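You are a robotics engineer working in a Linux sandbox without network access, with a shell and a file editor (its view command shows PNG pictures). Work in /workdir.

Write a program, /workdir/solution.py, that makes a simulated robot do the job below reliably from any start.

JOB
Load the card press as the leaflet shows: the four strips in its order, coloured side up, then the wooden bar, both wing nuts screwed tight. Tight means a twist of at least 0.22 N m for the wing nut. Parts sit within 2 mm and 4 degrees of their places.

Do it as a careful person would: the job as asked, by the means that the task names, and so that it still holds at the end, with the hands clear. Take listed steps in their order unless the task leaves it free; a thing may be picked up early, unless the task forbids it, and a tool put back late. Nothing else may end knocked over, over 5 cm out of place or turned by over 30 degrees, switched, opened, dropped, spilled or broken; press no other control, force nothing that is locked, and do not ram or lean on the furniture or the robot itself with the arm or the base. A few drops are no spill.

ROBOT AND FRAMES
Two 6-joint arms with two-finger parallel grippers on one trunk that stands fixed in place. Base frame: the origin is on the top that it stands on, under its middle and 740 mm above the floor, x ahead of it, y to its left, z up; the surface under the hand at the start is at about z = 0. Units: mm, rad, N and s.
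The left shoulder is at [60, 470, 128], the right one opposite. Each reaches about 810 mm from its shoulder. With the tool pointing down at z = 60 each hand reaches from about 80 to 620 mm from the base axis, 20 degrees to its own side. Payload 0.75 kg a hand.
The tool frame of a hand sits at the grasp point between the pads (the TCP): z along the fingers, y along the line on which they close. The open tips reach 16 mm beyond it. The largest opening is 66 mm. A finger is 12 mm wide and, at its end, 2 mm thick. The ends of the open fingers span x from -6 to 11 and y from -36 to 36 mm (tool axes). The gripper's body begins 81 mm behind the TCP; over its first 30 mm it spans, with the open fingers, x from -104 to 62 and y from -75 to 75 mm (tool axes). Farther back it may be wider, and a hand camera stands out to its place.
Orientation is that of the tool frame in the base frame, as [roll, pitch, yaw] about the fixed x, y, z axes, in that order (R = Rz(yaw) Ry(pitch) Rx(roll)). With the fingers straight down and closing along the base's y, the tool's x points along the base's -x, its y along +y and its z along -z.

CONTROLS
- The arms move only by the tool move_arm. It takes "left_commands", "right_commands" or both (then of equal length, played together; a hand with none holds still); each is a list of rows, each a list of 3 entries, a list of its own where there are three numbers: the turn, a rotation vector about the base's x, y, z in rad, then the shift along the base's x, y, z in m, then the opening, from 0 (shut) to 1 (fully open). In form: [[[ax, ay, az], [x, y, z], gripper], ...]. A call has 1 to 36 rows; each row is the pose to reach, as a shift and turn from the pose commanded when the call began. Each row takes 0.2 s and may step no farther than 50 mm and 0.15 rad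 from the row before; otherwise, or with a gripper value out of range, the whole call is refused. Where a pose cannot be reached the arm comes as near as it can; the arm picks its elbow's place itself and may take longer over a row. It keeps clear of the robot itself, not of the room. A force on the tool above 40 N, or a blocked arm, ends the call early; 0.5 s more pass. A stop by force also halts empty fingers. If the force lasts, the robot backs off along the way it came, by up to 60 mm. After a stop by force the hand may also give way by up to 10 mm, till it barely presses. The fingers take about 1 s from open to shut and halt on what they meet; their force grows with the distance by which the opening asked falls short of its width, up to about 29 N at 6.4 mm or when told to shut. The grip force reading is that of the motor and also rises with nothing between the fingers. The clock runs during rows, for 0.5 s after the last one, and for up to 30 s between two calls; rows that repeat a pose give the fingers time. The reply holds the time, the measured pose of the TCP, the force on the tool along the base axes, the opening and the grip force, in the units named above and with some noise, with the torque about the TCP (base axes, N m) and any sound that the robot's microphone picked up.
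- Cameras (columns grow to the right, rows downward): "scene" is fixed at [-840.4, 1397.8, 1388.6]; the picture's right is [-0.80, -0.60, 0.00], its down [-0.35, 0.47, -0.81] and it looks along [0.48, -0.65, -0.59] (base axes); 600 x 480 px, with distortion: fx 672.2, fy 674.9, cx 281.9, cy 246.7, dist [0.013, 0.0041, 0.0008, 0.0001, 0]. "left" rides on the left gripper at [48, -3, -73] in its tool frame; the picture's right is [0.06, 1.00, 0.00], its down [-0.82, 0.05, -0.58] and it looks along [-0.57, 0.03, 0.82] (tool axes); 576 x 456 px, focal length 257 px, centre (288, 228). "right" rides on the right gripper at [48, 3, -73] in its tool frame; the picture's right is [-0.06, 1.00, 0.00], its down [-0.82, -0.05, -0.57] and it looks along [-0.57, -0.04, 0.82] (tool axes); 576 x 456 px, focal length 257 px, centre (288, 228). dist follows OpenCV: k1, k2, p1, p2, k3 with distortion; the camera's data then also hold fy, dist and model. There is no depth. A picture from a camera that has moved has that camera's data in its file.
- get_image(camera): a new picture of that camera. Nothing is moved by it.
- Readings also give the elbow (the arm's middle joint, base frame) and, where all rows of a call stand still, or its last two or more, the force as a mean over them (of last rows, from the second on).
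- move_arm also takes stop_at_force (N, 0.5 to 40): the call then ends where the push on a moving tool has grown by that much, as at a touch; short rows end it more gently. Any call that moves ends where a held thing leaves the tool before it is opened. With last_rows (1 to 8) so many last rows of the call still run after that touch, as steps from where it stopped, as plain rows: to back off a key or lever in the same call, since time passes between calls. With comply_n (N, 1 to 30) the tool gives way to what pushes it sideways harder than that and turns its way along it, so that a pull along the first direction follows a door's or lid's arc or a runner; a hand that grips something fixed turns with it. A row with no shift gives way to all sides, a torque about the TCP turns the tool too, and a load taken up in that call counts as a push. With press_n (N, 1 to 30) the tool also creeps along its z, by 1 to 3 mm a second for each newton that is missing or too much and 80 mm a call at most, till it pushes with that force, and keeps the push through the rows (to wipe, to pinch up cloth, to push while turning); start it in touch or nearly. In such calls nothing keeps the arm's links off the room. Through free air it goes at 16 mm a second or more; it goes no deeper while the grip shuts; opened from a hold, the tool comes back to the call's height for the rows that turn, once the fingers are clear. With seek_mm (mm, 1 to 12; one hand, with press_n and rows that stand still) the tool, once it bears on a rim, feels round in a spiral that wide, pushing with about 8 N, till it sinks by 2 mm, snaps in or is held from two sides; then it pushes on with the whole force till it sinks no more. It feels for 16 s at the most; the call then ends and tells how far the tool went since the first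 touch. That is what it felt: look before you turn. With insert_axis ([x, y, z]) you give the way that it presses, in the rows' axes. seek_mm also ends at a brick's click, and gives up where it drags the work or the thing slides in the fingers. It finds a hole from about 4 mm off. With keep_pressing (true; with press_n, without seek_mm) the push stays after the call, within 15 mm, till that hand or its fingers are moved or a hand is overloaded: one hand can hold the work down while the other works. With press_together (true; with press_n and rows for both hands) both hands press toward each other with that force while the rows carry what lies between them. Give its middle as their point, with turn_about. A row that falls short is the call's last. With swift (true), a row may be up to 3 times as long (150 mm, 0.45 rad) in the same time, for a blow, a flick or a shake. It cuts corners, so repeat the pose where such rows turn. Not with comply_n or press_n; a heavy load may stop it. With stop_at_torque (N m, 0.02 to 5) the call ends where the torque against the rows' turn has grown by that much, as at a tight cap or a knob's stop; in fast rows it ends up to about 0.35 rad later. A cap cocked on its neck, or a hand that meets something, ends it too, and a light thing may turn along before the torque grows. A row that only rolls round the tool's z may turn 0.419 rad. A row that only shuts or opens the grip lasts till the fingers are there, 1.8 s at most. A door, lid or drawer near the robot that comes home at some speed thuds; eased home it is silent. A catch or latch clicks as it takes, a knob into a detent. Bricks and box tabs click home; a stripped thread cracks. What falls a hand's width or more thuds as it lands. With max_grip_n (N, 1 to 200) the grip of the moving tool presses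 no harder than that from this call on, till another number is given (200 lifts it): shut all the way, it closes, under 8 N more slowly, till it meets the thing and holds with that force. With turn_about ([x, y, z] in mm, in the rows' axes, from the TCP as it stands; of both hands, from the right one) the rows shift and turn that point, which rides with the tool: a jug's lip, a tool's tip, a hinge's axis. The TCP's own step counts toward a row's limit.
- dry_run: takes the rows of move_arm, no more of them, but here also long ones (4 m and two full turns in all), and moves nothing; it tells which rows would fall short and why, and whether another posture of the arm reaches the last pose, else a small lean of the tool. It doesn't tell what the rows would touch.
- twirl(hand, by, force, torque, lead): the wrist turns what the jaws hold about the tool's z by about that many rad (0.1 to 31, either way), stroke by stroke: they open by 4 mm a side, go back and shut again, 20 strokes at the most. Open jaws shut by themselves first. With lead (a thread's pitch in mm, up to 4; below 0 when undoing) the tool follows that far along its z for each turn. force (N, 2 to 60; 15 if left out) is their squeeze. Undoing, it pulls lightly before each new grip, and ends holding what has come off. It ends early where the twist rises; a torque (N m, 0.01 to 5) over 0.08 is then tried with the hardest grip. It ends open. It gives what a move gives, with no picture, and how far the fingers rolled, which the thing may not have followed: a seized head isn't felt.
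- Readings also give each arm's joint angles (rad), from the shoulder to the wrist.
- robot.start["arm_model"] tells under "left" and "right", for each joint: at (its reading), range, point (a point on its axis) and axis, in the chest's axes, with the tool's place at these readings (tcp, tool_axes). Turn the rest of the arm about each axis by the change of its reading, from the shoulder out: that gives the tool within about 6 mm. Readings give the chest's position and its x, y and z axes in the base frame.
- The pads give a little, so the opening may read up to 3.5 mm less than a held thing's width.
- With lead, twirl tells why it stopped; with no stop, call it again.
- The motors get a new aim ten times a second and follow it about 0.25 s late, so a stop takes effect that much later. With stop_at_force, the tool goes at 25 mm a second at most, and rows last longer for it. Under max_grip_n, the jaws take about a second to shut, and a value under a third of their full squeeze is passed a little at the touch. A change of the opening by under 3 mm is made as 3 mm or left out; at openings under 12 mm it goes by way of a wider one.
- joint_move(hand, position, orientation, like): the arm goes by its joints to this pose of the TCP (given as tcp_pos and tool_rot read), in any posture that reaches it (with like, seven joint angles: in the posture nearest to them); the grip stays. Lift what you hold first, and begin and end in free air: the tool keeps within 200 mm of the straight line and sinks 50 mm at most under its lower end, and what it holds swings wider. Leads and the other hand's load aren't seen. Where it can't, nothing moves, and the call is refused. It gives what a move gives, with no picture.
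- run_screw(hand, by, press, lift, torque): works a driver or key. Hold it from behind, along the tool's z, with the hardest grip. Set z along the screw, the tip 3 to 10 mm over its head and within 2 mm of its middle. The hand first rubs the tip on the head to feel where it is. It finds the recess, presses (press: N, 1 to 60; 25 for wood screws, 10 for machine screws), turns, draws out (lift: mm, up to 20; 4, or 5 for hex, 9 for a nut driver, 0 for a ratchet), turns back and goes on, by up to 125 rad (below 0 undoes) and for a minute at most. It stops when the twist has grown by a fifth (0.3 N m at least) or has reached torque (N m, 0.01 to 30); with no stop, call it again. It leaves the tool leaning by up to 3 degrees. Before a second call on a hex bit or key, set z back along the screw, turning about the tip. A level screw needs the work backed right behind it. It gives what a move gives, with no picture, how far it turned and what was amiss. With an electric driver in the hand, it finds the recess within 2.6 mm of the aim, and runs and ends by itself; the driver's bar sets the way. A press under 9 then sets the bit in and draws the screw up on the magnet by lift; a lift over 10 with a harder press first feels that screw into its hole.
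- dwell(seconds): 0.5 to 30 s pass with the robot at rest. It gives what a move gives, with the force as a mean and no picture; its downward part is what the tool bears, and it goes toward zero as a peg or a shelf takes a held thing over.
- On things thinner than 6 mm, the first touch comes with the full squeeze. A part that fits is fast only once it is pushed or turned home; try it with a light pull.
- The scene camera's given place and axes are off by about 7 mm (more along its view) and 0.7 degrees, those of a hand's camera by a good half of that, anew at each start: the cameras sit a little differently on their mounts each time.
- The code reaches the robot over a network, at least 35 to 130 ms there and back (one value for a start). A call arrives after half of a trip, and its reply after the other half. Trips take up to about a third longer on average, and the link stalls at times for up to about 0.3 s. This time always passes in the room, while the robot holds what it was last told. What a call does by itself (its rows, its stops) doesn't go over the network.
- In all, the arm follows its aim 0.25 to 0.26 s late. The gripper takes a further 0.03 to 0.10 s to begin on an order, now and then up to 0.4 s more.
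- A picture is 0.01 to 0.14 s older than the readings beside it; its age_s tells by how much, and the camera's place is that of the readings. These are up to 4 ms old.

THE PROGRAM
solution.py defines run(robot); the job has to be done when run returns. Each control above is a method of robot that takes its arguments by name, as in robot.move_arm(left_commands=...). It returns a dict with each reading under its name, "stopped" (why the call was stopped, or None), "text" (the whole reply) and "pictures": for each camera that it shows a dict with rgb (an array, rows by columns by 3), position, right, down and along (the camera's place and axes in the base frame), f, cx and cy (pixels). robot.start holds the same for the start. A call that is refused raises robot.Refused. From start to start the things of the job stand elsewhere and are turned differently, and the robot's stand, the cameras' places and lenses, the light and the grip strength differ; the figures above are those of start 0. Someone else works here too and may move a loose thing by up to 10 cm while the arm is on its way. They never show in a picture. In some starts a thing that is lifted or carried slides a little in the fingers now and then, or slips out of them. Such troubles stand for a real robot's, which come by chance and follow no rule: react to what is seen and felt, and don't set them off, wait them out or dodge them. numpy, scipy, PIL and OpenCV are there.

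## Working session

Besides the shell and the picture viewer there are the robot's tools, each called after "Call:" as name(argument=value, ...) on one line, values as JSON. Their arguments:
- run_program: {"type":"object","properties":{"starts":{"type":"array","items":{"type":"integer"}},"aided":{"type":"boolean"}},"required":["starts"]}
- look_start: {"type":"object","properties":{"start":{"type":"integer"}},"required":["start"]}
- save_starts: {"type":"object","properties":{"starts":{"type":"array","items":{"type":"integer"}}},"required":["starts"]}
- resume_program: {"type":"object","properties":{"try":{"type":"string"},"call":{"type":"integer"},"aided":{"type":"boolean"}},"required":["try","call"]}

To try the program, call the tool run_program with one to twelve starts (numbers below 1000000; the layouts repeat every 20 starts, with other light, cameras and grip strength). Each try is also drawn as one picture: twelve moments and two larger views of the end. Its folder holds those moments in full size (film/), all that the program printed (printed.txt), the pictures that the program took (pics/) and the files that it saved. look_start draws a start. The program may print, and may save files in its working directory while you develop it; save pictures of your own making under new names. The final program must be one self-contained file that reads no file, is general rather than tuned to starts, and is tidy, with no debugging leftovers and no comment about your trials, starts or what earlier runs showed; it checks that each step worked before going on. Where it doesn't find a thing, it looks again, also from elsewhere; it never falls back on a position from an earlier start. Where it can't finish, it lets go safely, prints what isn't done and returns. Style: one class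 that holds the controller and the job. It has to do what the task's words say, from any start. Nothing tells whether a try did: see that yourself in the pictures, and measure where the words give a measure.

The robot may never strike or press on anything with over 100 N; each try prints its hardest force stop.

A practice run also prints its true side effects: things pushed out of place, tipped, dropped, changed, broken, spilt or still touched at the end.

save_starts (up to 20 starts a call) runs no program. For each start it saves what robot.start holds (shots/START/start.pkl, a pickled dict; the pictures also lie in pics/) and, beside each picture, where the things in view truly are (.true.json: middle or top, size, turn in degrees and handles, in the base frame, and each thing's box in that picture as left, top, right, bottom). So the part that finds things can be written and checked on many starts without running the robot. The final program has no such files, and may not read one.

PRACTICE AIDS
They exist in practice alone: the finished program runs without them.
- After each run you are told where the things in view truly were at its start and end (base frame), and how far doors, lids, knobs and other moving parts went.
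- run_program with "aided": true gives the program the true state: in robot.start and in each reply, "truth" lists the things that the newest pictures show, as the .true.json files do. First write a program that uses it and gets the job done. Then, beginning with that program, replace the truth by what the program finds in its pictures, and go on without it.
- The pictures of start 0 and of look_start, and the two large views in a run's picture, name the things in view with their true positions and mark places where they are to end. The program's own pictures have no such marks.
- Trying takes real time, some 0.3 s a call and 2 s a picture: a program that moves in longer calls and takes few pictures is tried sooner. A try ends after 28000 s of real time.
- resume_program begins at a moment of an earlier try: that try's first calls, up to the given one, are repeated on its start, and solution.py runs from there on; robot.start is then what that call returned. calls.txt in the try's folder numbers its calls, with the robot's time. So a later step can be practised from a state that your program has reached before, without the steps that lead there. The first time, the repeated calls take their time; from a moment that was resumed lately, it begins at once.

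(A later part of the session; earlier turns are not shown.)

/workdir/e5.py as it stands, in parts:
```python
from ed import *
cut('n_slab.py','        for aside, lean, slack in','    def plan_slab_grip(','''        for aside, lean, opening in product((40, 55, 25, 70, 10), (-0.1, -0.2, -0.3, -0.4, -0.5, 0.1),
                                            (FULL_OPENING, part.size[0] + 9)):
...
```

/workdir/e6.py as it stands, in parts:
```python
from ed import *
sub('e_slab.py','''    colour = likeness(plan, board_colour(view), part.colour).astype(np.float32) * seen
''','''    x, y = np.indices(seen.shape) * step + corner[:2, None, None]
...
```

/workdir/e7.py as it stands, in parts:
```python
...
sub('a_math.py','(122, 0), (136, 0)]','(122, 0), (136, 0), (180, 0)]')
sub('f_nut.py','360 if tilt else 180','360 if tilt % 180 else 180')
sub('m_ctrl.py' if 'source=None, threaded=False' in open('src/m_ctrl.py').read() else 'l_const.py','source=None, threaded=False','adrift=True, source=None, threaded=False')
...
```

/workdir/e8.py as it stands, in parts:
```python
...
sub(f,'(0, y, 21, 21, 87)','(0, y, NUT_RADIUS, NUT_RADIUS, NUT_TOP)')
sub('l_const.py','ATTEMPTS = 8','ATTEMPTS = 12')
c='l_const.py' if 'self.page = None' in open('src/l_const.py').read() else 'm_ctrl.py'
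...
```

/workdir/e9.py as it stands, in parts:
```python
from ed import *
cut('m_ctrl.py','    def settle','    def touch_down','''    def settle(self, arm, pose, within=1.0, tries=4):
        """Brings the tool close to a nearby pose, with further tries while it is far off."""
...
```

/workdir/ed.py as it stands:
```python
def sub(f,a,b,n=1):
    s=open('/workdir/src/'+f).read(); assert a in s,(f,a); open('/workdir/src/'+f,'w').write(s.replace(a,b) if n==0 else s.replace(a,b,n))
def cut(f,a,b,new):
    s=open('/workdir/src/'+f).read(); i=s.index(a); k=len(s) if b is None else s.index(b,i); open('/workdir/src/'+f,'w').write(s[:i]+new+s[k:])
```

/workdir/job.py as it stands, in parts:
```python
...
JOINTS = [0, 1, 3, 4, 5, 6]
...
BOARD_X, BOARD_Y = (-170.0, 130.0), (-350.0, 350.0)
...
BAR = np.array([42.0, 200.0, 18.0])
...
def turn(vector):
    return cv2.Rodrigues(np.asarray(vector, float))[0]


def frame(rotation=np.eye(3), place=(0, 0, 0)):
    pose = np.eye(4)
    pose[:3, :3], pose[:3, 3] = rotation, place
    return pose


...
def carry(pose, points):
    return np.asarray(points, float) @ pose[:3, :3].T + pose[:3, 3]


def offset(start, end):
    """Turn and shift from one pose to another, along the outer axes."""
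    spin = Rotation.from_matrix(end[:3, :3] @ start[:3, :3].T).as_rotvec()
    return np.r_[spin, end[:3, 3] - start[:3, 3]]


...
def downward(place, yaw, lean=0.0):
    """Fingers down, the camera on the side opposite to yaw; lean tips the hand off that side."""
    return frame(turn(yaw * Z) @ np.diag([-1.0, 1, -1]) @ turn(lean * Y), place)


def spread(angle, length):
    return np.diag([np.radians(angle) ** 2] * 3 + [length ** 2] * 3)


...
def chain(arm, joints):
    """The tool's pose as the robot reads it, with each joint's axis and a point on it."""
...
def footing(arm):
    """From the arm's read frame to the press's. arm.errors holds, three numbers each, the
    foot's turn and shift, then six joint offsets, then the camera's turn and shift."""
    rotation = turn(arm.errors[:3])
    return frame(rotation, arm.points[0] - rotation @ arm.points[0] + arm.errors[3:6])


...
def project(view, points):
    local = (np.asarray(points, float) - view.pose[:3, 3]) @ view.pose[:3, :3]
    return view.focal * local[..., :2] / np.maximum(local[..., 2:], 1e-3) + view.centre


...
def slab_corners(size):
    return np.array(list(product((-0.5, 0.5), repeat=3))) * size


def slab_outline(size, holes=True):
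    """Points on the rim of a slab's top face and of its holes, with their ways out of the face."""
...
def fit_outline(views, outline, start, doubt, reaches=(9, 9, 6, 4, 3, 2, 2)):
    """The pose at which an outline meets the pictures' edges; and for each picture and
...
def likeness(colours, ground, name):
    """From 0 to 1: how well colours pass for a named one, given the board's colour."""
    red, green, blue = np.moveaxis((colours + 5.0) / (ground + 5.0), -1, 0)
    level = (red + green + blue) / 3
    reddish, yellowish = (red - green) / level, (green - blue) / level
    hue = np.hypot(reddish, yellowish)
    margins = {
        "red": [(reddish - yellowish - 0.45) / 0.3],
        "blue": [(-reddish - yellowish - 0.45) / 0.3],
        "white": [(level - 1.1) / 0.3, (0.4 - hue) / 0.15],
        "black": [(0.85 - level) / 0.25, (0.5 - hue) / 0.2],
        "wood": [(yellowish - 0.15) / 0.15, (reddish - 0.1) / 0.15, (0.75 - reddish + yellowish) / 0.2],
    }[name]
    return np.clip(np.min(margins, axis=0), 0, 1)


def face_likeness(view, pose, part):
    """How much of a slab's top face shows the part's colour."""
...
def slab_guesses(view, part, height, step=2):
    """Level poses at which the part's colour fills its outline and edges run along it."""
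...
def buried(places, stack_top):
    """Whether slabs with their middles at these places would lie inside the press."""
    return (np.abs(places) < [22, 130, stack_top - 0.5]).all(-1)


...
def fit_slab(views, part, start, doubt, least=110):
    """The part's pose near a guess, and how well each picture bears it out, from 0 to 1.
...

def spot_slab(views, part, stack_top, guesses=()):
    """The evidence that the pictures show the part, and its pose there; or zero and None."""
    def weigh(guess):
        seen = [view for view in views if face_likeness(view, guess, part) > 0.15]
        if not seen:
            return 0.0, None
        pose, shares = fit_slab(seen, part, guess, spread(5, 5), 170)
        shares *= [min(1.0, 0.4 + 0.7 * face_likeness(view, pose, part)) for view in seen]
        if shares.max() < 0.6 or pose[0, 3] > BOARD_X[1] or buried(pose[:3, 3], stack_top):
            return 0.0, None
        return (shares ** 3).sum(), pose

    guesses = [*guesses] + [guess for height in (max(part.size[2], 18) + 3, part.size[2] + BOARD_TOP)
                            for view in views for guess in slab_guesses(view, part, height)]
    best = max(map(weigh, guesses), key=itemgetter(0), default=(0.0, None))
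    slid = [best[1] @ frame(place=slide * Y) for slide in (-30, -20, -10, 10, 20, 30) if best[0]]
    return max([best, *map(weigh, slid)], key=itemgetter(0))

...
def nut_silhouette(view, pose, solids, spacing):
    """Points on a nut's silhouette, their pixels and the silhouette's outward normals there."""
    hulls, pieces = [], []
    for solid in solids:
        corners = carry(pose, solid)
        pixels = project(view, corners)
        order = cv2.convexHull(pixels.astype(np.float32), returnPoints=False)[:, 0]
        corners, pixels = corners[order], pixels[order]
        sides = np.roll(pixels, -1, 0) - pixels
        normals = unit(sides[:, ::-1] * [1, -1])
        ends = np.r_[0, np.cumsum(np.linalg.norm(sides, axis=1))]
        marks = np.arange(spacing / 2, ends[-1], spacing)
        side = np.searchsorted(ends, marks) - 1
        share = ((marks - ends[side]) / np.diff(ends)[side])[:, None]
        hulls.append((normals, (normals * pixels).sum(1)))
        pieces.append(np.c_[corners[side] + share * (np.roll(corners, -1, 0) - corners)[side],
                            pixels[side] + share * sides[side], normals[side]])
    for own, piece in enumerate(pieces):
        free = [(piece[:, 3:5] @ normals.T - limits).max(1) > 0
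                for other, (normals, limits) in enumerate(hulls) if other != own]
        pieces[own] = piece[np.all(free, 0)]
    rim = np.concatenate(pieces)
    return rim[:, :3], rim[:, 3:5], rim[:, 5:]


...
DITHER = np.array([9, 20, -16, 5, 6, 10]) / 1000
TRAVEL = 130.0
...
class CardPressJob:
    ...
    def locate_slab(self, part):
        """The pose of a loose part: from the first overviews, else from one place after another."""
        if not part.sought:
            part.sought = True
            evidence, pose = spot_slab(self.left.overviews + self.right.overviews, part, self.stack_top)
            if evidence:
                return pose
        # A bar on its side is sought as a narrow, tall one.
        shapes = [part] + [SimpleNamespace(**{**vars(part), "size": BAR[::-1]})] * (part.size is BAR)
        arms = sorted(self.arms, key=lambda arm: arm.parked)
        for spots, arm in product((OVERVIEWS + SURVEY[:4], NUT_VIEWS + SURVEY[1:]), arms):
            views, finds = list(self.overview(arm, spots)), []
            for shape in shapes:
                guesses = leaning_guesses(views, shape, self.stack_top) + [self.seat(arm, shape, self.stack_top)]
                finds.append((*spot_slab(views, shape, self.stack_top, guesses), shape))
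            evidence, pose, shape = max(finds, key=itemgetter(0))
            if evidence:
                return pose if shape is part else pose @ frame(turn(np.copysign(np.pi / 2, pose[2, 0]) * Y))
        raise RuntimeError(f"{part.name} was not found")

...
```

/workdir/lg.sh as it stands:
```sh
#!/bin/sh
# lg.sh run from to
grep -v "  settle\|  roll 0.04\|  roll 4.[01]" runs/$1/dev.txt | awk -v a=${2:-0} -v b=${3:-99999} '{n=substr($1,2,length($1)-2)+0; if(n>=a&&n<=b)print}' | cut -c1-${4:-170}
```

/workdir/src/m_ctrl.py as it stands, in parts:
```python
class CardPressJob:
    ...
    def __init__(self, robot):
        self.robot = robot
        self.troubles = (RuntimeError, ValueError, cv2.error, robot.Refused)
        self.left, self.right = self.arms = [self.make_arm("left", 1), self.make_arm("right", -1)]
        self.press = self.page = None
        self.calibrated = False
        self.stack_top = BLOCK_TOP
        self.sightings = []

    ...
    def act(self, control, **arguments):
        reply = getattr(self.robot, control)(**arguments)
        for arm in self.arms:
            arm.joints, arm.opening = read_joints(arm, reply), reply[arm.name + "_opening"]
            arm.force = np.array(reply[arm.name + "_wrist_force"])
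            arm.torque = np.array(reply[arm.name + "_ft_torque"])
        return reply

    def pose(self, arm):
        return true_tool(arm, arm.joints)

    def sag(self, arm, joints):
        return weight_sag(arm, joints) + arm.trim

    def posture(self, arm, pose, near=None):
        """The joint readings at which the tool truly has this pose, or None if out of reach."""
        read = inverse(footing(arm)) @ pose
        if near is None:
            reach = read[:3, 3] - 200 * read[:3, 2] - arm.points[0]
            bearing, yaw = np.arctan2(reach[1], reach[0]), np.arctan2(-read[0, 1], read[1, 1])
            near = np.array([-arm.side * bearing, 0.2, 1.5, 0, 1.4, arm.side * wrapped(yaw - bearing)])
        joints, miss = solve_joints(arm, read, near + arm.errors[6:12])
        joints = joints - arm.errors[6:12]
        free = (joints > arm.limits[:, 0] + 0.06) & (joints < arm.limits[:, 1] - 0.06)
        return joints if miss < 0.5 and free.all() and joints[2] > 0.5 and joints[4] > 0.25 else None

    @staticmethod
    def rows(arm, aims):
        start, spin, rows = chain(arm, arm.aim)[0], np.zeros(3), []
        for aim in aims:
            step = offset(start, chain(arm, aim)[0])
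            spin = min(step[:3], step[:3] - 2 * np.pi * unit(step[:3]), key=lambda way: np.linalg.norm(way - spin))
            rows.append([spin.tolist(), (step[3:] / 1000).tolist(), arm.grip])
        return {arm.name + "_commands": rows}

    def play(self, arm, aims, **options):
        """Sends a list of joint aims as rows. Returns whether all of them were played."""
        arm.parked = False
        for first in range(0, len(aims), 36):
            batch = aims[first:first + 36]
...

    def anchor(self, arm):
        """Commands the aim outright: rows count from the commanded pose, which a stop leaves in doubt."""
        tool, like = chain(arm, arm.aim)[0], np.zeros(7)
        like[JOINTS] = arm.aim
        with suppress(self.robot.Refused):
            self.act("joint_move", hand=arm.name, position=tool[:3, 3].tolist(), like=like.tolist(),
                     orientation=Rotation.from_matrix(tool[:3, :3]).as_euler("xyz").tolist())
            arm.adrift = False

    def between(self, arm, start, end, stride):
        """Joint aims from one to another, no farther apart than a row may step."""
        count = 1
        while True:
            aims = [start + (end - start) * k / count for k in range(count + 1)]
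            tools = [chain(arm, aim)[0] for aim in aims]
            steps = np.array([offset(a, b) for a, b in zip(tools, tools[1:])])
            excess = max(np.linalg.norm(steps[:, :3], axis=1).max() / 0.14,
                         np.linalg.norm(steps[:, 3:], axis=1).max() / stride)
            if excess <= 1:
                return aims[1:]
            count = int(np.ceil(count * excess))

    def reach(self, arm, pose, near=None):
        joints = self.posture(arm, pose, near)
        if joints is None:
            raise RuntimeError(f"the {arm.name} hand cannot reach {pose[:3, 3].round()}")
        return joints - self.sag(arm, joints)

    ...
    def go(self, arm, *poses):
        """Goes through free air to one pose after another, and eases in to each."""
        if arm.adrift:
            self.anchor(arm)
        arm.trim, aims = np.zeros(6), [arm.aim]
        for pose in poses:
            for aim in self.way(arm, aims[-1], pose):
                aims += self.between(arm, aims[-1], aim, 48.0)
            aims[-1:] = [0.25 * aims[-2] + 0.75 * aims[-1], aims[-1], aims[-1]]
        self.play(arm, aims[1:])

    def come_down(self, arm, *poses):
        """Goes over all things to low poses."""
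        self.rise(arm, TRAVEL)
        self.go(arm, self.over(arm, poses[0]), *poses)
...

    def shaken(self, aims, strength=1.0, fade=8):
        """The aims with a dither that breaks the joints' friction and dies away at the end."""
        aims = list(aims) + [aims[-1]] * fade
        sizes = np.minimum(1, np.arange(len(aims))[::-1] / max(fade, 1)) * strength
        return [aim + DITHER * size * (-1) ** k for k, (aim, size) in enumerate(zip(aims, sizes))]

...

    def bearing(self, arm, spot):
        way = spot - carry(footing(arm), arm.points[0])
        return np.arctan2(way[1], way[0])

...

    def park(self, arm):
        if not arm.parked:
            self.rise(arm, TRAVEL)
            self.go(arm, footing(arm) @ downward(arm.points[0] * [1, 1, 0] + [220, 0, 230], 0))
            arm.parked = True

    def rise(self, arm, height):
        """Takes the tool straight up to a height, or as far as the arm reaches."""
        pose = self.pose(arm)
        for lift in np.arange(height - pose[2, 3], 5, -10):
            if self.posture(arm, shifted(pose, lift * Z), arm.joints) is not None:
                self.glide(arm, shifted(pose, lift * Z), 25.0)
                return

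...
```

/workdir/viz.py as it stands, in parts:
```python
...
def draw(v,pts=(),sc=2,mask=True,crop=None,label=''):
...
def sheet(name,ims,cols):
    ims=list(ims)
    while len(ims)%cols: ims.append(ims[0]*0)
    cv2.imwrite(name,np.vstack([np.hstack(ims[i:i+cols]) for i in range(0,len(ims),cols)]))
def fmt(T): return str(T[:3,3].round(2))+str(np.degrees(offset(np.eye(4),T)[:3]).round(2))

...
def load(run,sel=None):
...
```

View /workdir/v/a.png

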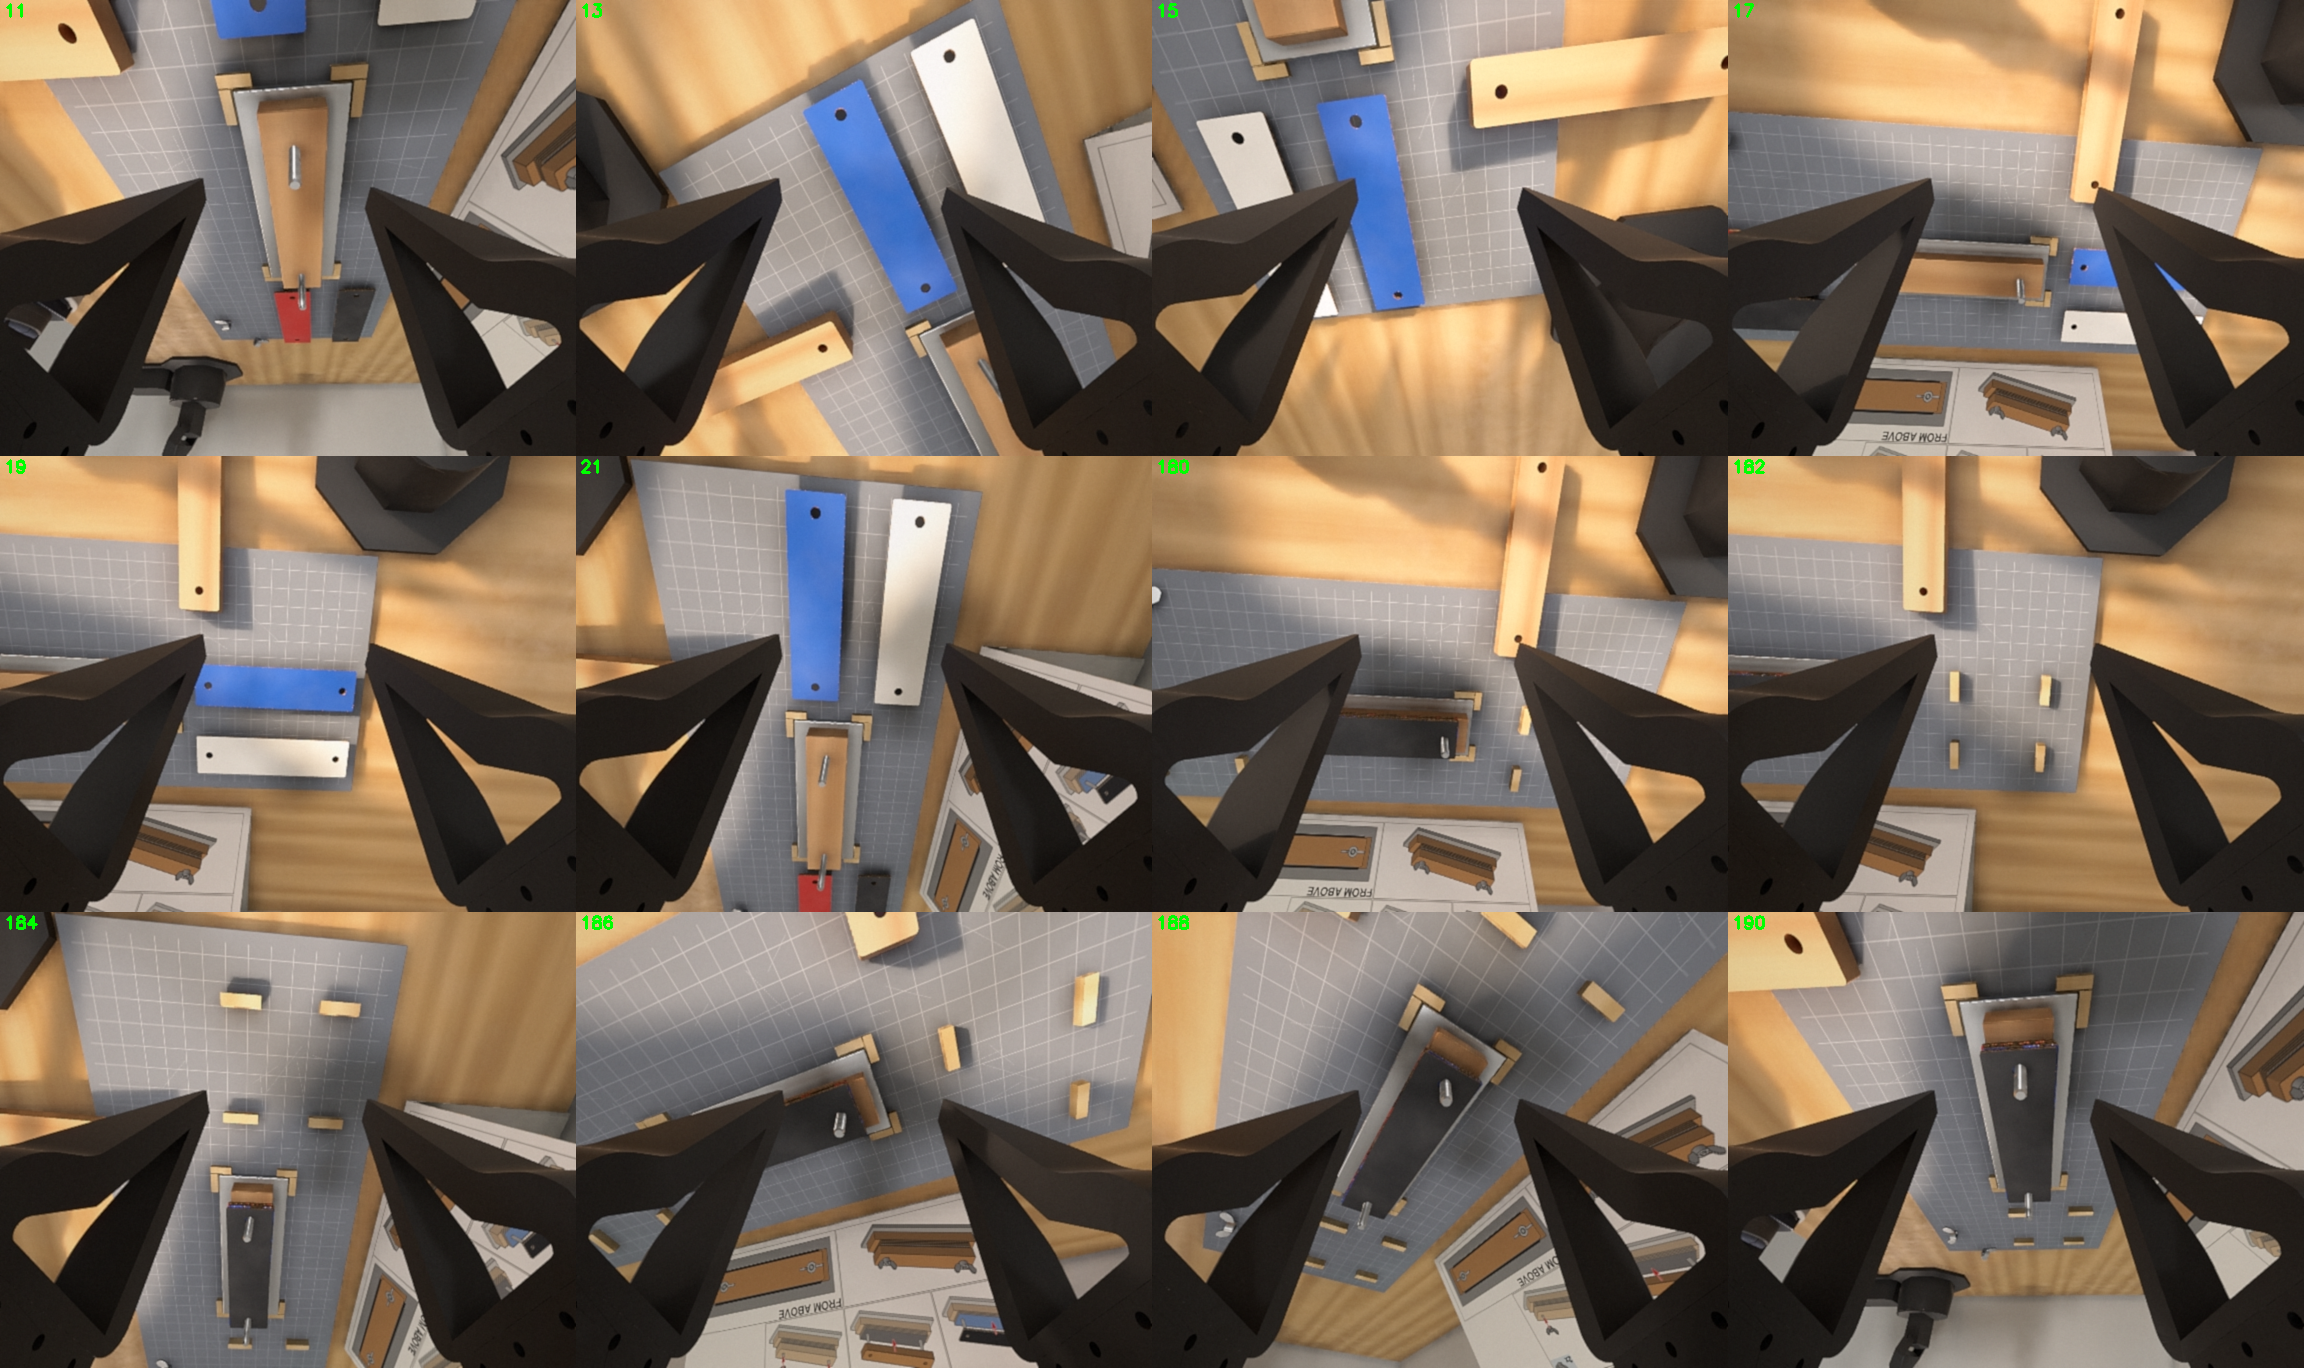

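```bash
cd /workdir; cat > k22.py <<'E'
from viz import *
V=load('041_start57',lambda v:v.n in (13,15,17,19,180,182) or 225<v.n<300 and v.arm=='left')
part=SimpleNamespace(name='bar',colour='wood',size=BAR,squeeze=25)
T=frame(turn(np.radians(4)*-Y)@turn(np.pi/2*Z),[-200,155,15])
ims=[]
for v in V[:12]:
    G=[g for h in (21,26) for g in slab_guesses(v,part,h)]
    d=[np.linalg.norm(g[:3,3]-T[:3,3]).round() for g in G]
    p,sh=fit_slab([v],part,T,spread(5,5),170)
    o=slab_outline(BAR); pp,ins,gaps=fit_outline([v],o,T,spread(5,5))
    print(v.n,v.kind[-2:],'guess',d,'share',sh,'insight',ins.sum(),'hit',(gaps<1).sum(),'like %.2f'%face_likeness(v,p,part),fmt(p))
    P=carry(pp,o[0])
    ims.append(draw(v,[P[gaps[0]<1],P[ins[0]&(gaps[0]>=1)]],1,False))
sheet('v/a.png',ims,4)
E
python k22.py;  ./lg.sh 041_start57 215 300 200 | grep -v "not allowed" | head -60
```

```text
13 ['survey', '<genexpr>'] guess [np.float64(332.0), np.float64(300.0), np.float64(349.0), np.float64(342.0), np.float64(4.0), np.float64(295.0), np.float64(328.0), np.float64(345.0), np.float64(296.0), np.float64(340.0), np.float64(304.0), np.float64(5.0)] share [0.63] insight 127 hit 107 like 0.46 [-198.84  154.21   14.24][-4.8  -1.63 89.88]
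15 ['survey', '<genexpr>'] guess [np.float64(450.0), np.float64(379.0), np.float64(356.0), np.float64(377.0), np.float64(286.0), np.float64(412.0), np.float64(374.0), np.float64(443.0), np.float64(351.0), np.float64(283.0), np.float64(446.0), np.float64(342.0)] share [0.84] insight 158 hit 143 like 0.44 [-198.55  155.12   17.42][-3.21 -3.03 89.58]
17 ['survey', '<genexpr>'] guess [np.float64(3.0), np.float64(125.0), np.float64(81.0), np.float64(120.0), np.float64(27.0), np.float64(126.0), np.float64(2.0), np.float64(123.0), np.float64(79.0), np.float64(122.0), np.float64(25.0), np.float64(127.0)] share [0.86] insight 161 hit 147 like 0.38 [-199.62  154.54   17.63][-3.23 -3.44 89.39]
19 ['survey', '<genexpr>'] guess [np.float64(298.0), np.float64(307.0), np.float64(321.0), np.float64(298.0), np.float64(316.0), np.float64(311.0), np.float64(296.0), np.float64(305.0), np.float64(297.0), np.float64(313.0), np.float64(291.0), np.float64(306.0)] share [0.69] insight 132 hit 118 like 0.46 [-198.87  154.9    15.9 ][-5.13 -0.54 89.58]
180 ['locate_slab', '<genexpr>'] guess [np.float64(4.0), np.float64(126.0), np.float64(120.0), np.float64(80.0), np.float64(88.0), np.float64(127.0), np.float64(3.0), np.float64(124.0), np.float64(81.0), np.float64(120.0), np.float64(89.0), np.float64(22.0)] share [0.82] insight 159 hit 140 like 0.42 [-199.62  154.48   17.68][-3.23 -3.24 89.44]
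182 ['locate_slab', '<genexpr>'] guess [np.float64(297.0), np.float64(299.0), np.float64(311.0), np.float64(296.0), np.float64(315.0), np.float64(309.0), np.float64(296.0), np.float64(305.0), np.float64(297.0), np.float64(313.0), np.float64(293.0), np.float64(308.0)] share [0.69] insight 133 hit 118 like 0.46 [-198.73  154.99   15.59][-5.5  -1.16 89.72]
252 ['locate_slab', '<genexpr>'] guess [np.float64(4.0), np.float64(26.0), np.float64(124.0), np.float64(119.0), np.float64(120.0), np.float64(168.0), np.float64(16.0), np.float64(18.0), np.float64(2.0), np.float64(122.0), np.float64(121.0), np.float64(122.0)] share [0.82] insight 158 hit 140 like 0.61 [-199.64  154.65   17.04][-2.77 -3.6  89.62]
254 ['locate_slab', '<genexpr>'] guess [np.float64(297.0), np.float64(307.0), np.float64(297.0), np.float64(311.0), np.float64(4.0), np.float64(309.0), np.float64(294.0), np.float64(305.0), np.float64(295.0), np.float64(3.0), np.float64(308.0), np.float64(292.0)] share [0.7] insight 132 hit 119 like 0.64 [-199.11  154.87   15.88][-4.8  -0.77 89.59]
256 ['locate_slab', '<genexpr>'] guess [np.float64(416.0), np.float64(401.0), np.float64(426.0), np.float64(411.0), np.float64(396.0), np.float64(134.0), np.float64(420.0), np.float64(406.0), np.float64(389.0), np.float64(396.0), np.float64(416.0), np.float64(428.0)] share [0.] insight 23 hit 23 like 1.00 [-199.99  155.38   14.86][-3.27 -3.1  89.79]
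258 ['locate_slab', '<genexpr>'] guess [np.float64(370.0), np.float64(383.0), np.float64(377.0), np.float64(388.0), np.float64(348.0), np.float64(351.0), np.float64(373.0), np.float64(362.0), np.float64(386.0), np.float64(363.0), np.float64(344.0), np.float64(349.0)] share [0.] insight 28 hit 28 like 0.00 [-198.74  154.37   15.73][-3.64 -4.02 89.66]
260 ['locate_slab', '<genexpr>'] guess [np.float64(415.0), np.float64(433.0), np.float64(488.0), np.float64(471.0), np.float64(447.0), np.float64(439.0), np.float64(408.0), np.float64(430.0), np.float64(493.0), np.float64(466.0), np.float64(482.0), np.float64(455.0)] share [0.] insight 0 hit 0 like 0.00 [-200.  155.   15.][-3.14 -3.14 89.96]
262 ['locate_slab', '<genexpr>'] guess [np.float64(78.0), np.float64(120.0), np.float64(89.0), np.float64(356.0), np.float64(349.0), np.float64(122.0), np.float64(76.0), np.float64(117.0), np.float64(352.0), np.float64(345.0), np.float64(121.0), np.float64(89.0)] share [0.33] insight 64 hit 56 like 0.41 [-199.13  154.62   15.02][-3.19 -2.77 89.8 ]
[222]  hold right [  0.  -10.    5.6] lean 0.4 51.0 raised 8.6
[225] no fix
[225] TROUBLE the bar is not where it was seen
[227] mark load_slab the bar t= 545.8
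[229] TEXT ["right hand out of reach, approached as far as the arm can: row 6 (row 6: the arm would meet the robot's body; short by 5.0 mm and 0.052 rad)"]
[230] no fix
[232] TEXT ["right hand out of reach, approached as far as the arm can: row 1 (row 1: the arm would meet the robot's body; short by 14.0 mm and 0.122 rad)"]
[233] no fix
[235] TEXT ["right hand out of reach, approached as far as the arm can: row 1 (row 1: the arm would meet the robot's body; short by 27.0 mm and 0.122 rad)"]
[236] no fix
[238] TEXT ["right hand out of reach, approached as far as the arm can: row 1 (row 1: the arm would meet the robot's body; short by 14.0 mm and 0.122 rad)"]
[239] no fix
[241] TEXT ["right hand out of reach, approached as far as the arm can: row 1 (row 1: the arm would meet the robot's body; short by 18.0 mm and 0.122 rad)"]
[242] no fix
[244] TEXT ["right hand out of reach, approached as far as the arm can: row 1 (row 1: the arm would meet the robot's body; short by 24.0 mm and 0.122 rad)"]
[245] no fix
[247] TEXT ["right hand out of reach, approached as far as the arm can: row 1 (row 1: the arm would meet the robot's body; short by 34.0 mm and 0.122 rad)"]
[248] no fix
[250] TEXT ["right hand out of reach, approached as far as the arm can: row 1 (row 1: the arm would meet the robot's body; short by 27.0 mm and 0.122 rad)"]
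[264] located wood [-199.2  155.    15.2][-3.8 -1.9 89.5] truth [-200.  155.   15.] yaw 180 tilt 4 z [0.0, 30.0]
[265]  hold left [  0. -40.  -3.] lean 0.1 66.0 raised 0.0
[271]  gripped [ -0.2 -38.8  -3.1] 41.2 [-0.9  1.6 -0.5]
[273]   left holes [-278.   154.6   92.2 -118.3  155.6  102.5] slip [ 0.4 -0.1 -0.4] [-0.8  0.4  0.8] F [-0.4 -0.5 -1.9] 41.2
[275]   left holes [ -3.5  80.8  96.9  -3.7 -79.2  96.7] slip [-1.1  0.   0.2] [ 0.  -0.   0.1] F [-2.7  2.1 -1.7] 41.2
[279]  feel 1.4 miss [ -0.1   1.3 -10.3] [ 0.  -0.1 -0.1] F [-0.6  0.3 -2.7] open 41.2 22.7 
[280]   left holes [ -0.1  81.2  66.9  -0.3 -78.8  66.4] slip [ 0.6  0.1 -0.1] [0.  0.  0.1] F [-0.6  0.3 -2.7] 41.2
[282]   left holes [  0.9  80.1  50.8   0.9 -79.9  52.3] slip [-0.1 -0.2  0. ] [-0.  -0.1  0.2] F [ 0.9  0.4 -0.8] 41.2
[285] wood stacked True
[285] mark fasten right t= None
[289] TEXT ["right hand out of reach, approached as far as the arm can: row 1 (row 1: the arm would meet the robot's body; short by 16.0 mm and 0.14 rad)"]
[290] no fix
[292] TEXT ["right hand out of reach, approached as far as the arm can: row 1 (row 1: the arm would meet the robot's body; short by 28.0 mm and 0.122 rad)"]
[293] no fix
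[293] TROUBLE Traceback (most recent call last):
```

View /workdir/v/a.png

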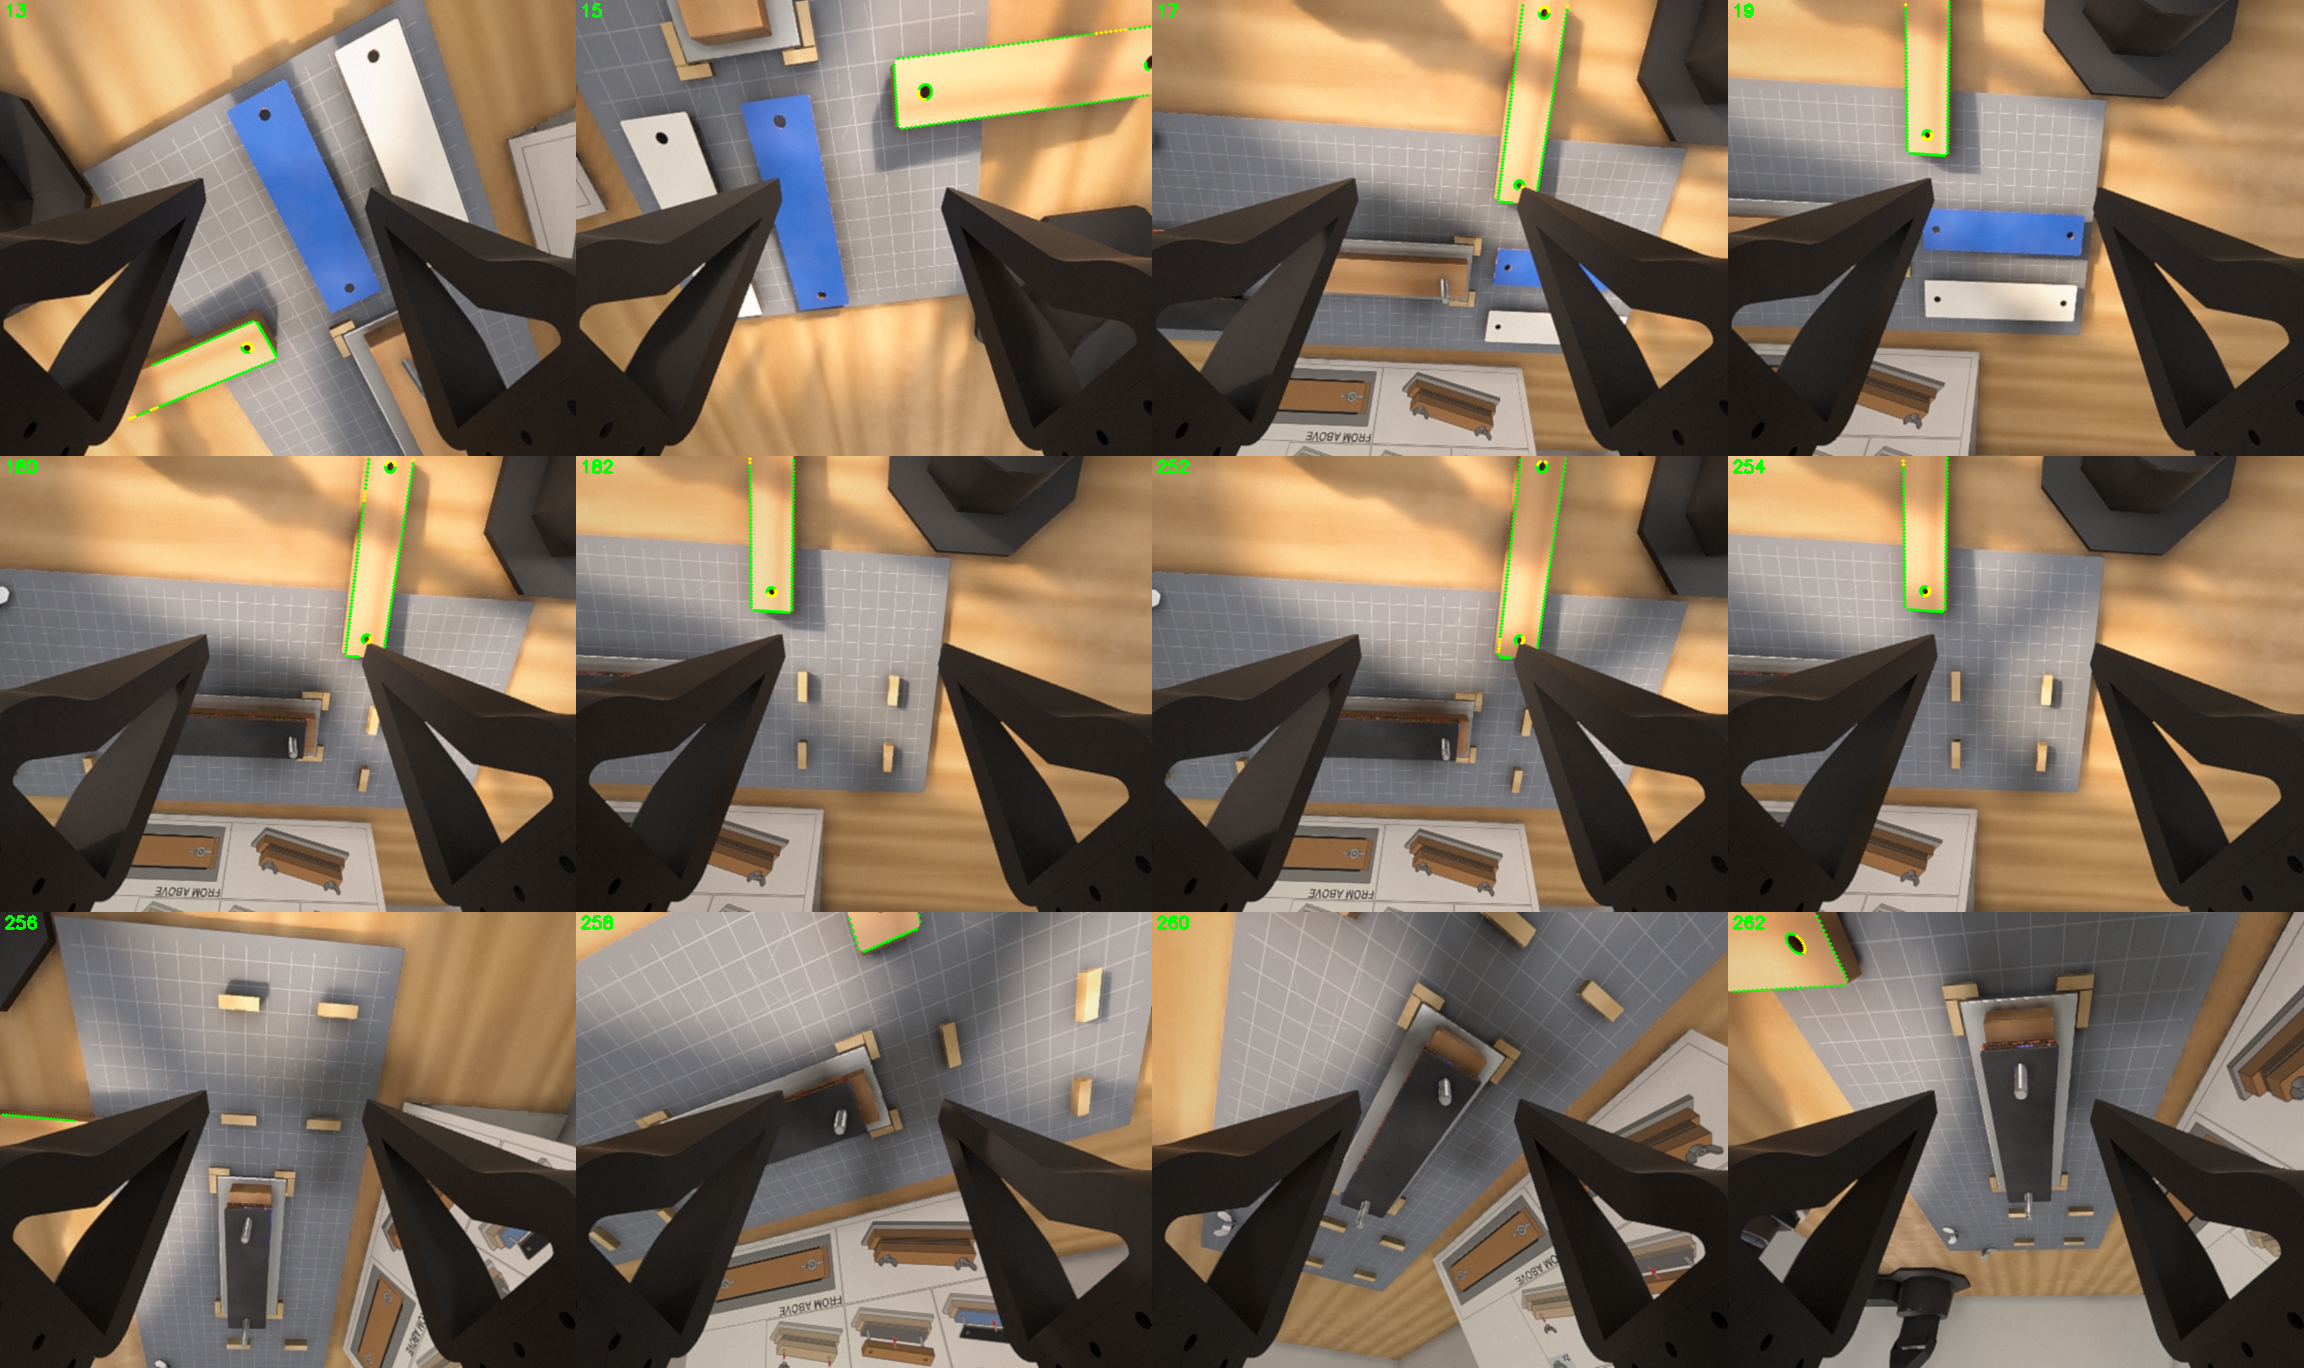

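```bash
cd /workdir; grep -c "out of reach, approached" runs/03[3-9]*/dev.txt runs/04*/dev.txt | grep -v ":0"; grep -h "out of reach, approached" runs/03[3-9]*/dev.txt runs/04*_start{58,59,60,62}/dev.txt | cut -c1-220 | head -20; df -h /workdir | tail -1
```

```text
runs/038_start50/dev.txt:2
runs/038_start52/dev.txt:1
runs/041_start57/dev.txt:10
[351] TEXT ["right hand out of reach, approached as far as the arm can: row 2 (row 2: the arm would meet the robot's body; short by 5.0 mm and 0.017 rad)"]
[352] TEXT ["right hand out of reach, approached as far as the arm can: row 2 (row 2: the arm would meet the robot's body; short by 8.0 mm and 0.017 rad)"]
[362] TEXT ["right hand out of reach, approached as far as the arm can: row 11 (row 11: the arm would meet the robot's body; short by 4.0 mm and 0.0 rad)"]
/dev/vda        252G   16G   66G  19% /
```

Call:
save_starts(starts=[1000,1001,1002,1003,1004,1005,1006,1007,1008,1009,1010,1011,1012,1013,1014,1015,1016,1017,1018,1019])

```text
shots/1000: start.pkl, pics/000_scene.true.json, pics/000_right.true.json, pics/000_left.true.json
shots/1001: start.pkl, pics/000_scene.true.json, pics/000_right.true.json, pics/000_left.true.json
shots/1002: start.pkl, pics/000_scene.true.json, pics/000_right.true.json, pics/000_left.true.json
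shots/1003: start.pkl, pics/000_scene.true.json, pics/000_right.true.json, pics/000_left.true.json
shots/1004: start.pkl, pics/000_scene.true.json, pics/000_right.true.json, pics/000_left.true.json
shots/1005: start.pkl, pics/000_scene.true.json, pics/000_right.true.json, pics/000_left.true.json
shots/1006: start.pkl, pics/000_scene.true.json, pics/000_right.true.json, pics/000_left.true.json
shots/1007: start.pkl, pics/000_scene.true.json, pics/000_right.true.json, pics/000_left.true.json
shots/1008: start.pkl, pics/000_scene.true.json, pics/000_right.true.json, pics/000_left.true.json
shots/1009: start.pkl, pics/000_scene.true.json, pics/000_right.true.json, pics/000_left.true.json
shots/1010: start.pkl, pics/000_scene.true.json, pics/000_right.true.json, pics/000_left.true.json
shots/1011: start.pkl, pics/000_scene.true.json, pics/000_right.true.json, pics/000_left.true.json
shots/1012: start.pkl, pics/000_scene.true.json, pics/000_right.true.json, pics/000_left.true.json
shots/1013: start.pkl, pics/000_scene.true.json, pics/000_right.true.json, pics/000_left.true.json
shots/1014: start.pkl, pics/000_scene.true.json, pics/000_right.true.json, pics/000_left.true.json
shots/1015: start.pkl, pics/000_scene.true.json, pics/000_right.true.json, pics/000_left.true.json
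shots/1016: start.pkl, pics/000_scene.true.json, pics/000_right.true.json, pics/000_left.true.json
shots/1017: start.pkl, pics/000_scene.true.json, pics/000_right.true.json, pics/000_left.true.json
shots/1018: start.pkl, pics/000_scene.true.json, pics/000_right.true.json, pics/000_left.true.json
shots/1019: start.pkl, pics/000_scene.true.json, pics/000_right.true.json, pics/000_left.true.json
```

```bash
cd /workdir; cat > p3.py <<'E'
from ed import *
sub('e_slab.py','(reddish - 0.1) / 0.15','(reddish + 0.05) / 0.12')
sub('e_slab.py','''def spot_slab(views, part, stack_top, guesses=()):
    """The evidence that the pictures show the part, and its pose there; or zero and None."""
''','''def spot_slab(views, part, stack_top, near_edge, guesses=()):
    """The evidence that the pictures show the part between the table's near edge and the leaflet,
    and its pose there; or zero and None."""
''')
sub('e_slab.py','''        if shares.max() < 0.6 or pose[0, 3] > BOARD_X[1] or buried(pose[:3, 3], stack_top):
            return 0.0, None
''','''        if (shares.max() < 0.6 or not near_edge < pose[0, 3] < BOARD_X[1] or buried(pose[:3, 3], stack_top)
                or carry(pose, slab_corners(part.size))[:, 2].min() < -8):
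            return 0.0, None
''')
sub('n_slab.py','spot_slab(self.left.overviews + self.right.overviews, part, self.stack_top)','spot_slab(self.left.overviews + self.right.overviews, part, self.stack_top, edge)')
sub('n_slab.py','''        if not part.sought:
''','''        edge = footing(self.left)[0, 3]
        if not part.sought:
''')
sub('n_slab.py','spot_slab(views, shape, self.stack_top, guesses)','spot_slab(views, shape, self.stack_top, edge, guesses)')
sub('f_nut.py','pixels = project(view, corners)\n','pixels = np.clip(project(view, corners), -999, 1999)\n')
sub('m_ctrl.py','(RuntimeError, ValueError, cv2.error, robot.Refused)','(RuntimeError, ValueError, LookupError, cv2.error, robot.Refused)')
cut('m_ctrl.py','    def anchor(','    def between(','''    def jump(self, arm, aim):
        """Commands a joint aim outright, by a way that the robot finds."""
        tool, like = chain(arm, aim)[0], np.zeros(7)
        like[JOINTS] = aim
        with suppress(self.robot.Refused):
            self.act("joint_move", hand=arm.name, position=tool[:3, 3].tolist(), like=like.tolist(),
                     orientation=Rotation.from_matrix(tool[:3, :3]).as_euler("xyz").tolist())
            arm.aim, arm.adrift = aim, False

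''')
sub('m_ctrl.py','''        if arm.adrift:
            self.anchor(arm)
''','''        # Rows count from the commanded pose, which a stop leaves in doubt.
        if arm.adrift:
            self.jump(arm, arm.aim)
''')
sub('m_ctrl.py','''aims[-1], aims[-1]]
        self.play(arm, aims[1:])
''','''aims[-1], aims[-1]]
        if not self.play(arm, aims[1:]) and np.linalg.norm(offset(self.pose(arm), poses[-1])[3:]) > 30:
            self.rise(arm, TRAVEL)
            self.jump(arm, self.reach(arm, self.home(arm)))
            raise RuntimeError(f"the {arm.name} arm's way was barred")
''')
sub('m_ctrl.py','''    def park(self, arm):
''','''    @staticmethod
    def home(arm):
        return footing(arm) @ downward(arm.points[0] * [1, 1, 0] + [220, 0, 230], 0)

    def park(self, arm):
''')
sub('m_ctrl.py','self.go(arm, footing(arm) @ downward(arm.points[0] * [1, 1, 0] + [220, 0, 230], 0))','self.go(arm, self.home(arm))')
for name,args in (('pose','arm'),('sag','arm, joints'),('posture','arm, pose, near=None'),('between','arm, start, end, stride'),('shaken','aims, strength=1.0, fade=8'),('bearing','arm, spot')):
    sub('m_ctrl.py','    def %s(self, %s):'%(name,args),'    @staticmethod\n    def %s(%s):'%(name,args))
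for f in ('b_grid.py','e_slab.py','f_nut.py','l_const.py'):
    s=open('src/'+f).read(); open('src/'+f,'w').write('\n'+s)
E
python p3.py && ./build.sh && python -m pycodestyle --max-line-length=120 job.py 2>&1 | head; python -m pyflakes job.py 2>&1 | head -3; grep -n "anchor" job.py dev.py; python - <<'E'
import re
s=open('/workdir/job.py').read()
for m in re.finditer(r'\n(\n*)(def |class |# ----------|DITHER)',s):
    if len(m.group(1))!=2: print(s[:m.start()].count('\n'),len(m.group(1)),s[m.end()-4:m.end()+30].split('\n')[0])
E
cat > k23.py <<'E'
import glob,cv2,numpy as np,re,sys
R=[]
for f in sorted(glob.glob('shots/1???/pics/000_left.png')):
    r=[int(f.split('/')[1])]
    for c in ('left','right','scene'):
        im=cv2.imread(f.replace('000_left','000_'+c)); r+= [float((im.min(2)>250).mean().round(2)), int(np.median(im))]
    R.append(r)
R=np.array(R); print(len(R))
np.set_printoptions(suppress=True)
print(R[(R[:,[1,3,5]].max(1)>0.04)|(R[:,[2,4]].min(1)<90)])
E
python k23.py
```

```text
python3.13: No module named pycodestyle
python3.13: No module named pyflakes
63 1 def turn(vector):
139 1 def chain(arm, joints):
236 1 def project(view, points):
20
[[1001.      0.    131.      0.05  156.      0.    140.  ]
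 [1010.      0.    109.      0.06  136.      0.    144.  ]]
```

Call:
save_starts(starts=[1020,1021,1022,1023,1024,1025,1026,1027,1028,1029,1030,1031,1032,1033,1034,1035,1036,1037,1038,1039])

```text
shots/1020: start.pkl, pics/000_scene.true.json, pics/000_right.true.json, pics/000_left.true.json
shots/1021: start.pkl, pics/000_scene.true.json, pics/000_right.true.json, pics/000_left.true.json
shots/1022: start.pkl, pics/000_scene.true.json, pics/000_right.true.json, pics/000_left.true.json
shots/1023: start.pkl, pics/000_scene.true.json, pics/000_right.true.json, pics/000_left.true.json
shots/1024: start.pkl, pics/000_scene.true.json, pics/000_right.true.json, pics/000_left.true.json
shots/1025: start.pkl, pics/000_scene.true.json, pics/000_right.true.json, pics/000_left.true.json
shots/1026: start.pkl, pics/000_scene.true.json, pics/000_right.true.json, pics/000_left.true.json
shots/1027: start.pkl, pics/000_scene.true.json, pics/000_right.true.json, pics/000_left.true.json
shots/1028: start.pkl, pics/000_scene.true.json, pics/000_right.true.json, pics/000_left.true.json
shots/1029: start.pkl, pics/000_scene.true.json, pics/000_right.true.json, pics/000_left.true.json
shots/1030: start.pkl, pics/000_scene.true.json, pics/000_right.true.json, pics/000_left.true.json
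shots/1031: start.pkl, pics/000_scene.true.json, pics/000_right.true.json, pics/000_left.true.json
shots/1032: start.pkl, pics/000_scene.true.json, pics/000_right.true.json, pics/000_left.true.json
shots/1033: start.pkl, pics/000_scene.true.json, pics/000_right.true.json, pics/000_left.true.json
shots/1034: start.pkl, pics/000_scene.true.json, pics/000_right.true.json, pics/000_left.true.json
shots/1035: start.pkl, pics/000_scene.true.json, pics/000_right.true.json, pics/000_left.true.json
shots/1036: start.pkl, pics/000_scene.true.json, pics/000_right.true.json, pics/000_left.true.json
shots/1037: start.pkl, pics/000_scene.true.json, pics/000_right.true.json, pics/000_left.true.json
shots/1038: start.pkl, pics/000_scene.true.json, pics/000_right.true.json, pics/000_left.true.json
shots/1039: start.pkl, pics/000_scene.true.json, pics/000_right.true.json, pics/000_left.true.json
```

Call:
save_starts(starts=[1040,1041,1042,1043,1044,1045,1046,1047,1048,1049,1050,1051,1052,1053,1054,1055,1056,1057,1058,1059])

```text
shots/1040: start.pkl, pics/000_scene.true.json, pics/000_right.true.json, pics/000_left.true.json
shots/1041: start.pkl, pics/000_scene.true.json, pics/000_right.true.json, pics/000_left.true.json
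shots/1042: start.pkl, pics/000_scene.true.json, pics/000_right.true.json, pics/000_left.true.json
shots/1043: start.pkl, pics/000_scene.true.json, pics/000_right.true.json, pics/000_left.true.json
shots/1044: start.pkl, pics/000_scene.true.json, pics/000_right.true.json, pics/000_left.true.json
shots/1045: start.pkl, pics/000_scene.true.json, pics/000_right.true.json, pics/000_left.true.json
shots/1046: start.pkl, pics/000_scene.true.json, pics/000_right.true.json, pics/000_left.true.json
shots/1047: start.pkl, pics/000_scene.true.json, pics/000_right.true.json, pics/000_left.true.json
shots/1048: start.pkl, pics/000_scene.true.json, pics/000_right.true.json, pics/000_left.true.json
shots/1049: start.pkl, pics/000_scene.true.json, pics/000_right.true.json, pics/000_left.true.json
shots/1050: start.pkl, pics/000_scene.true.json, pics/000_right.true.json, pics/000_left.true.json
shots/1051: start.pkl, pics/000_scene.true.json, pics/000_right.true.json, pics/000_left.true.json
shots/1052: start.pkl, pics/000_scene.true.json, pics/000_right.true.json, pics/000_left.true.json
shots/1053: start.pkl, pics/000_scene.true.json, pics/000_right.true.json, pics/000_left.true.json
shots/1054: start.pkl, pics/000_scene.true.json, pics/000_right.true.json, pics/000_left.true.json
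shots/1055: start.pkl, pics/000_scene.true.json, pics/000_right.true.json, pics/000_left.true.json
shots/1056: start.pkl, pics/000_scene.true.json, pics/000_right.true.json, pics/000_left.true.json
shots/1057: start.pkl, pics/000_scene.true.json, pics/000_right.true.json, pics/000_left.true.json
shots/1058: start.pkl, pics/000_scene.true.json, pics/000_right.true.json, pics/000_left.true.json
shots/1059: start.pkl, pics/000_scene.true.json, pics/000_right.true.json, pics/000_left.true.json
```

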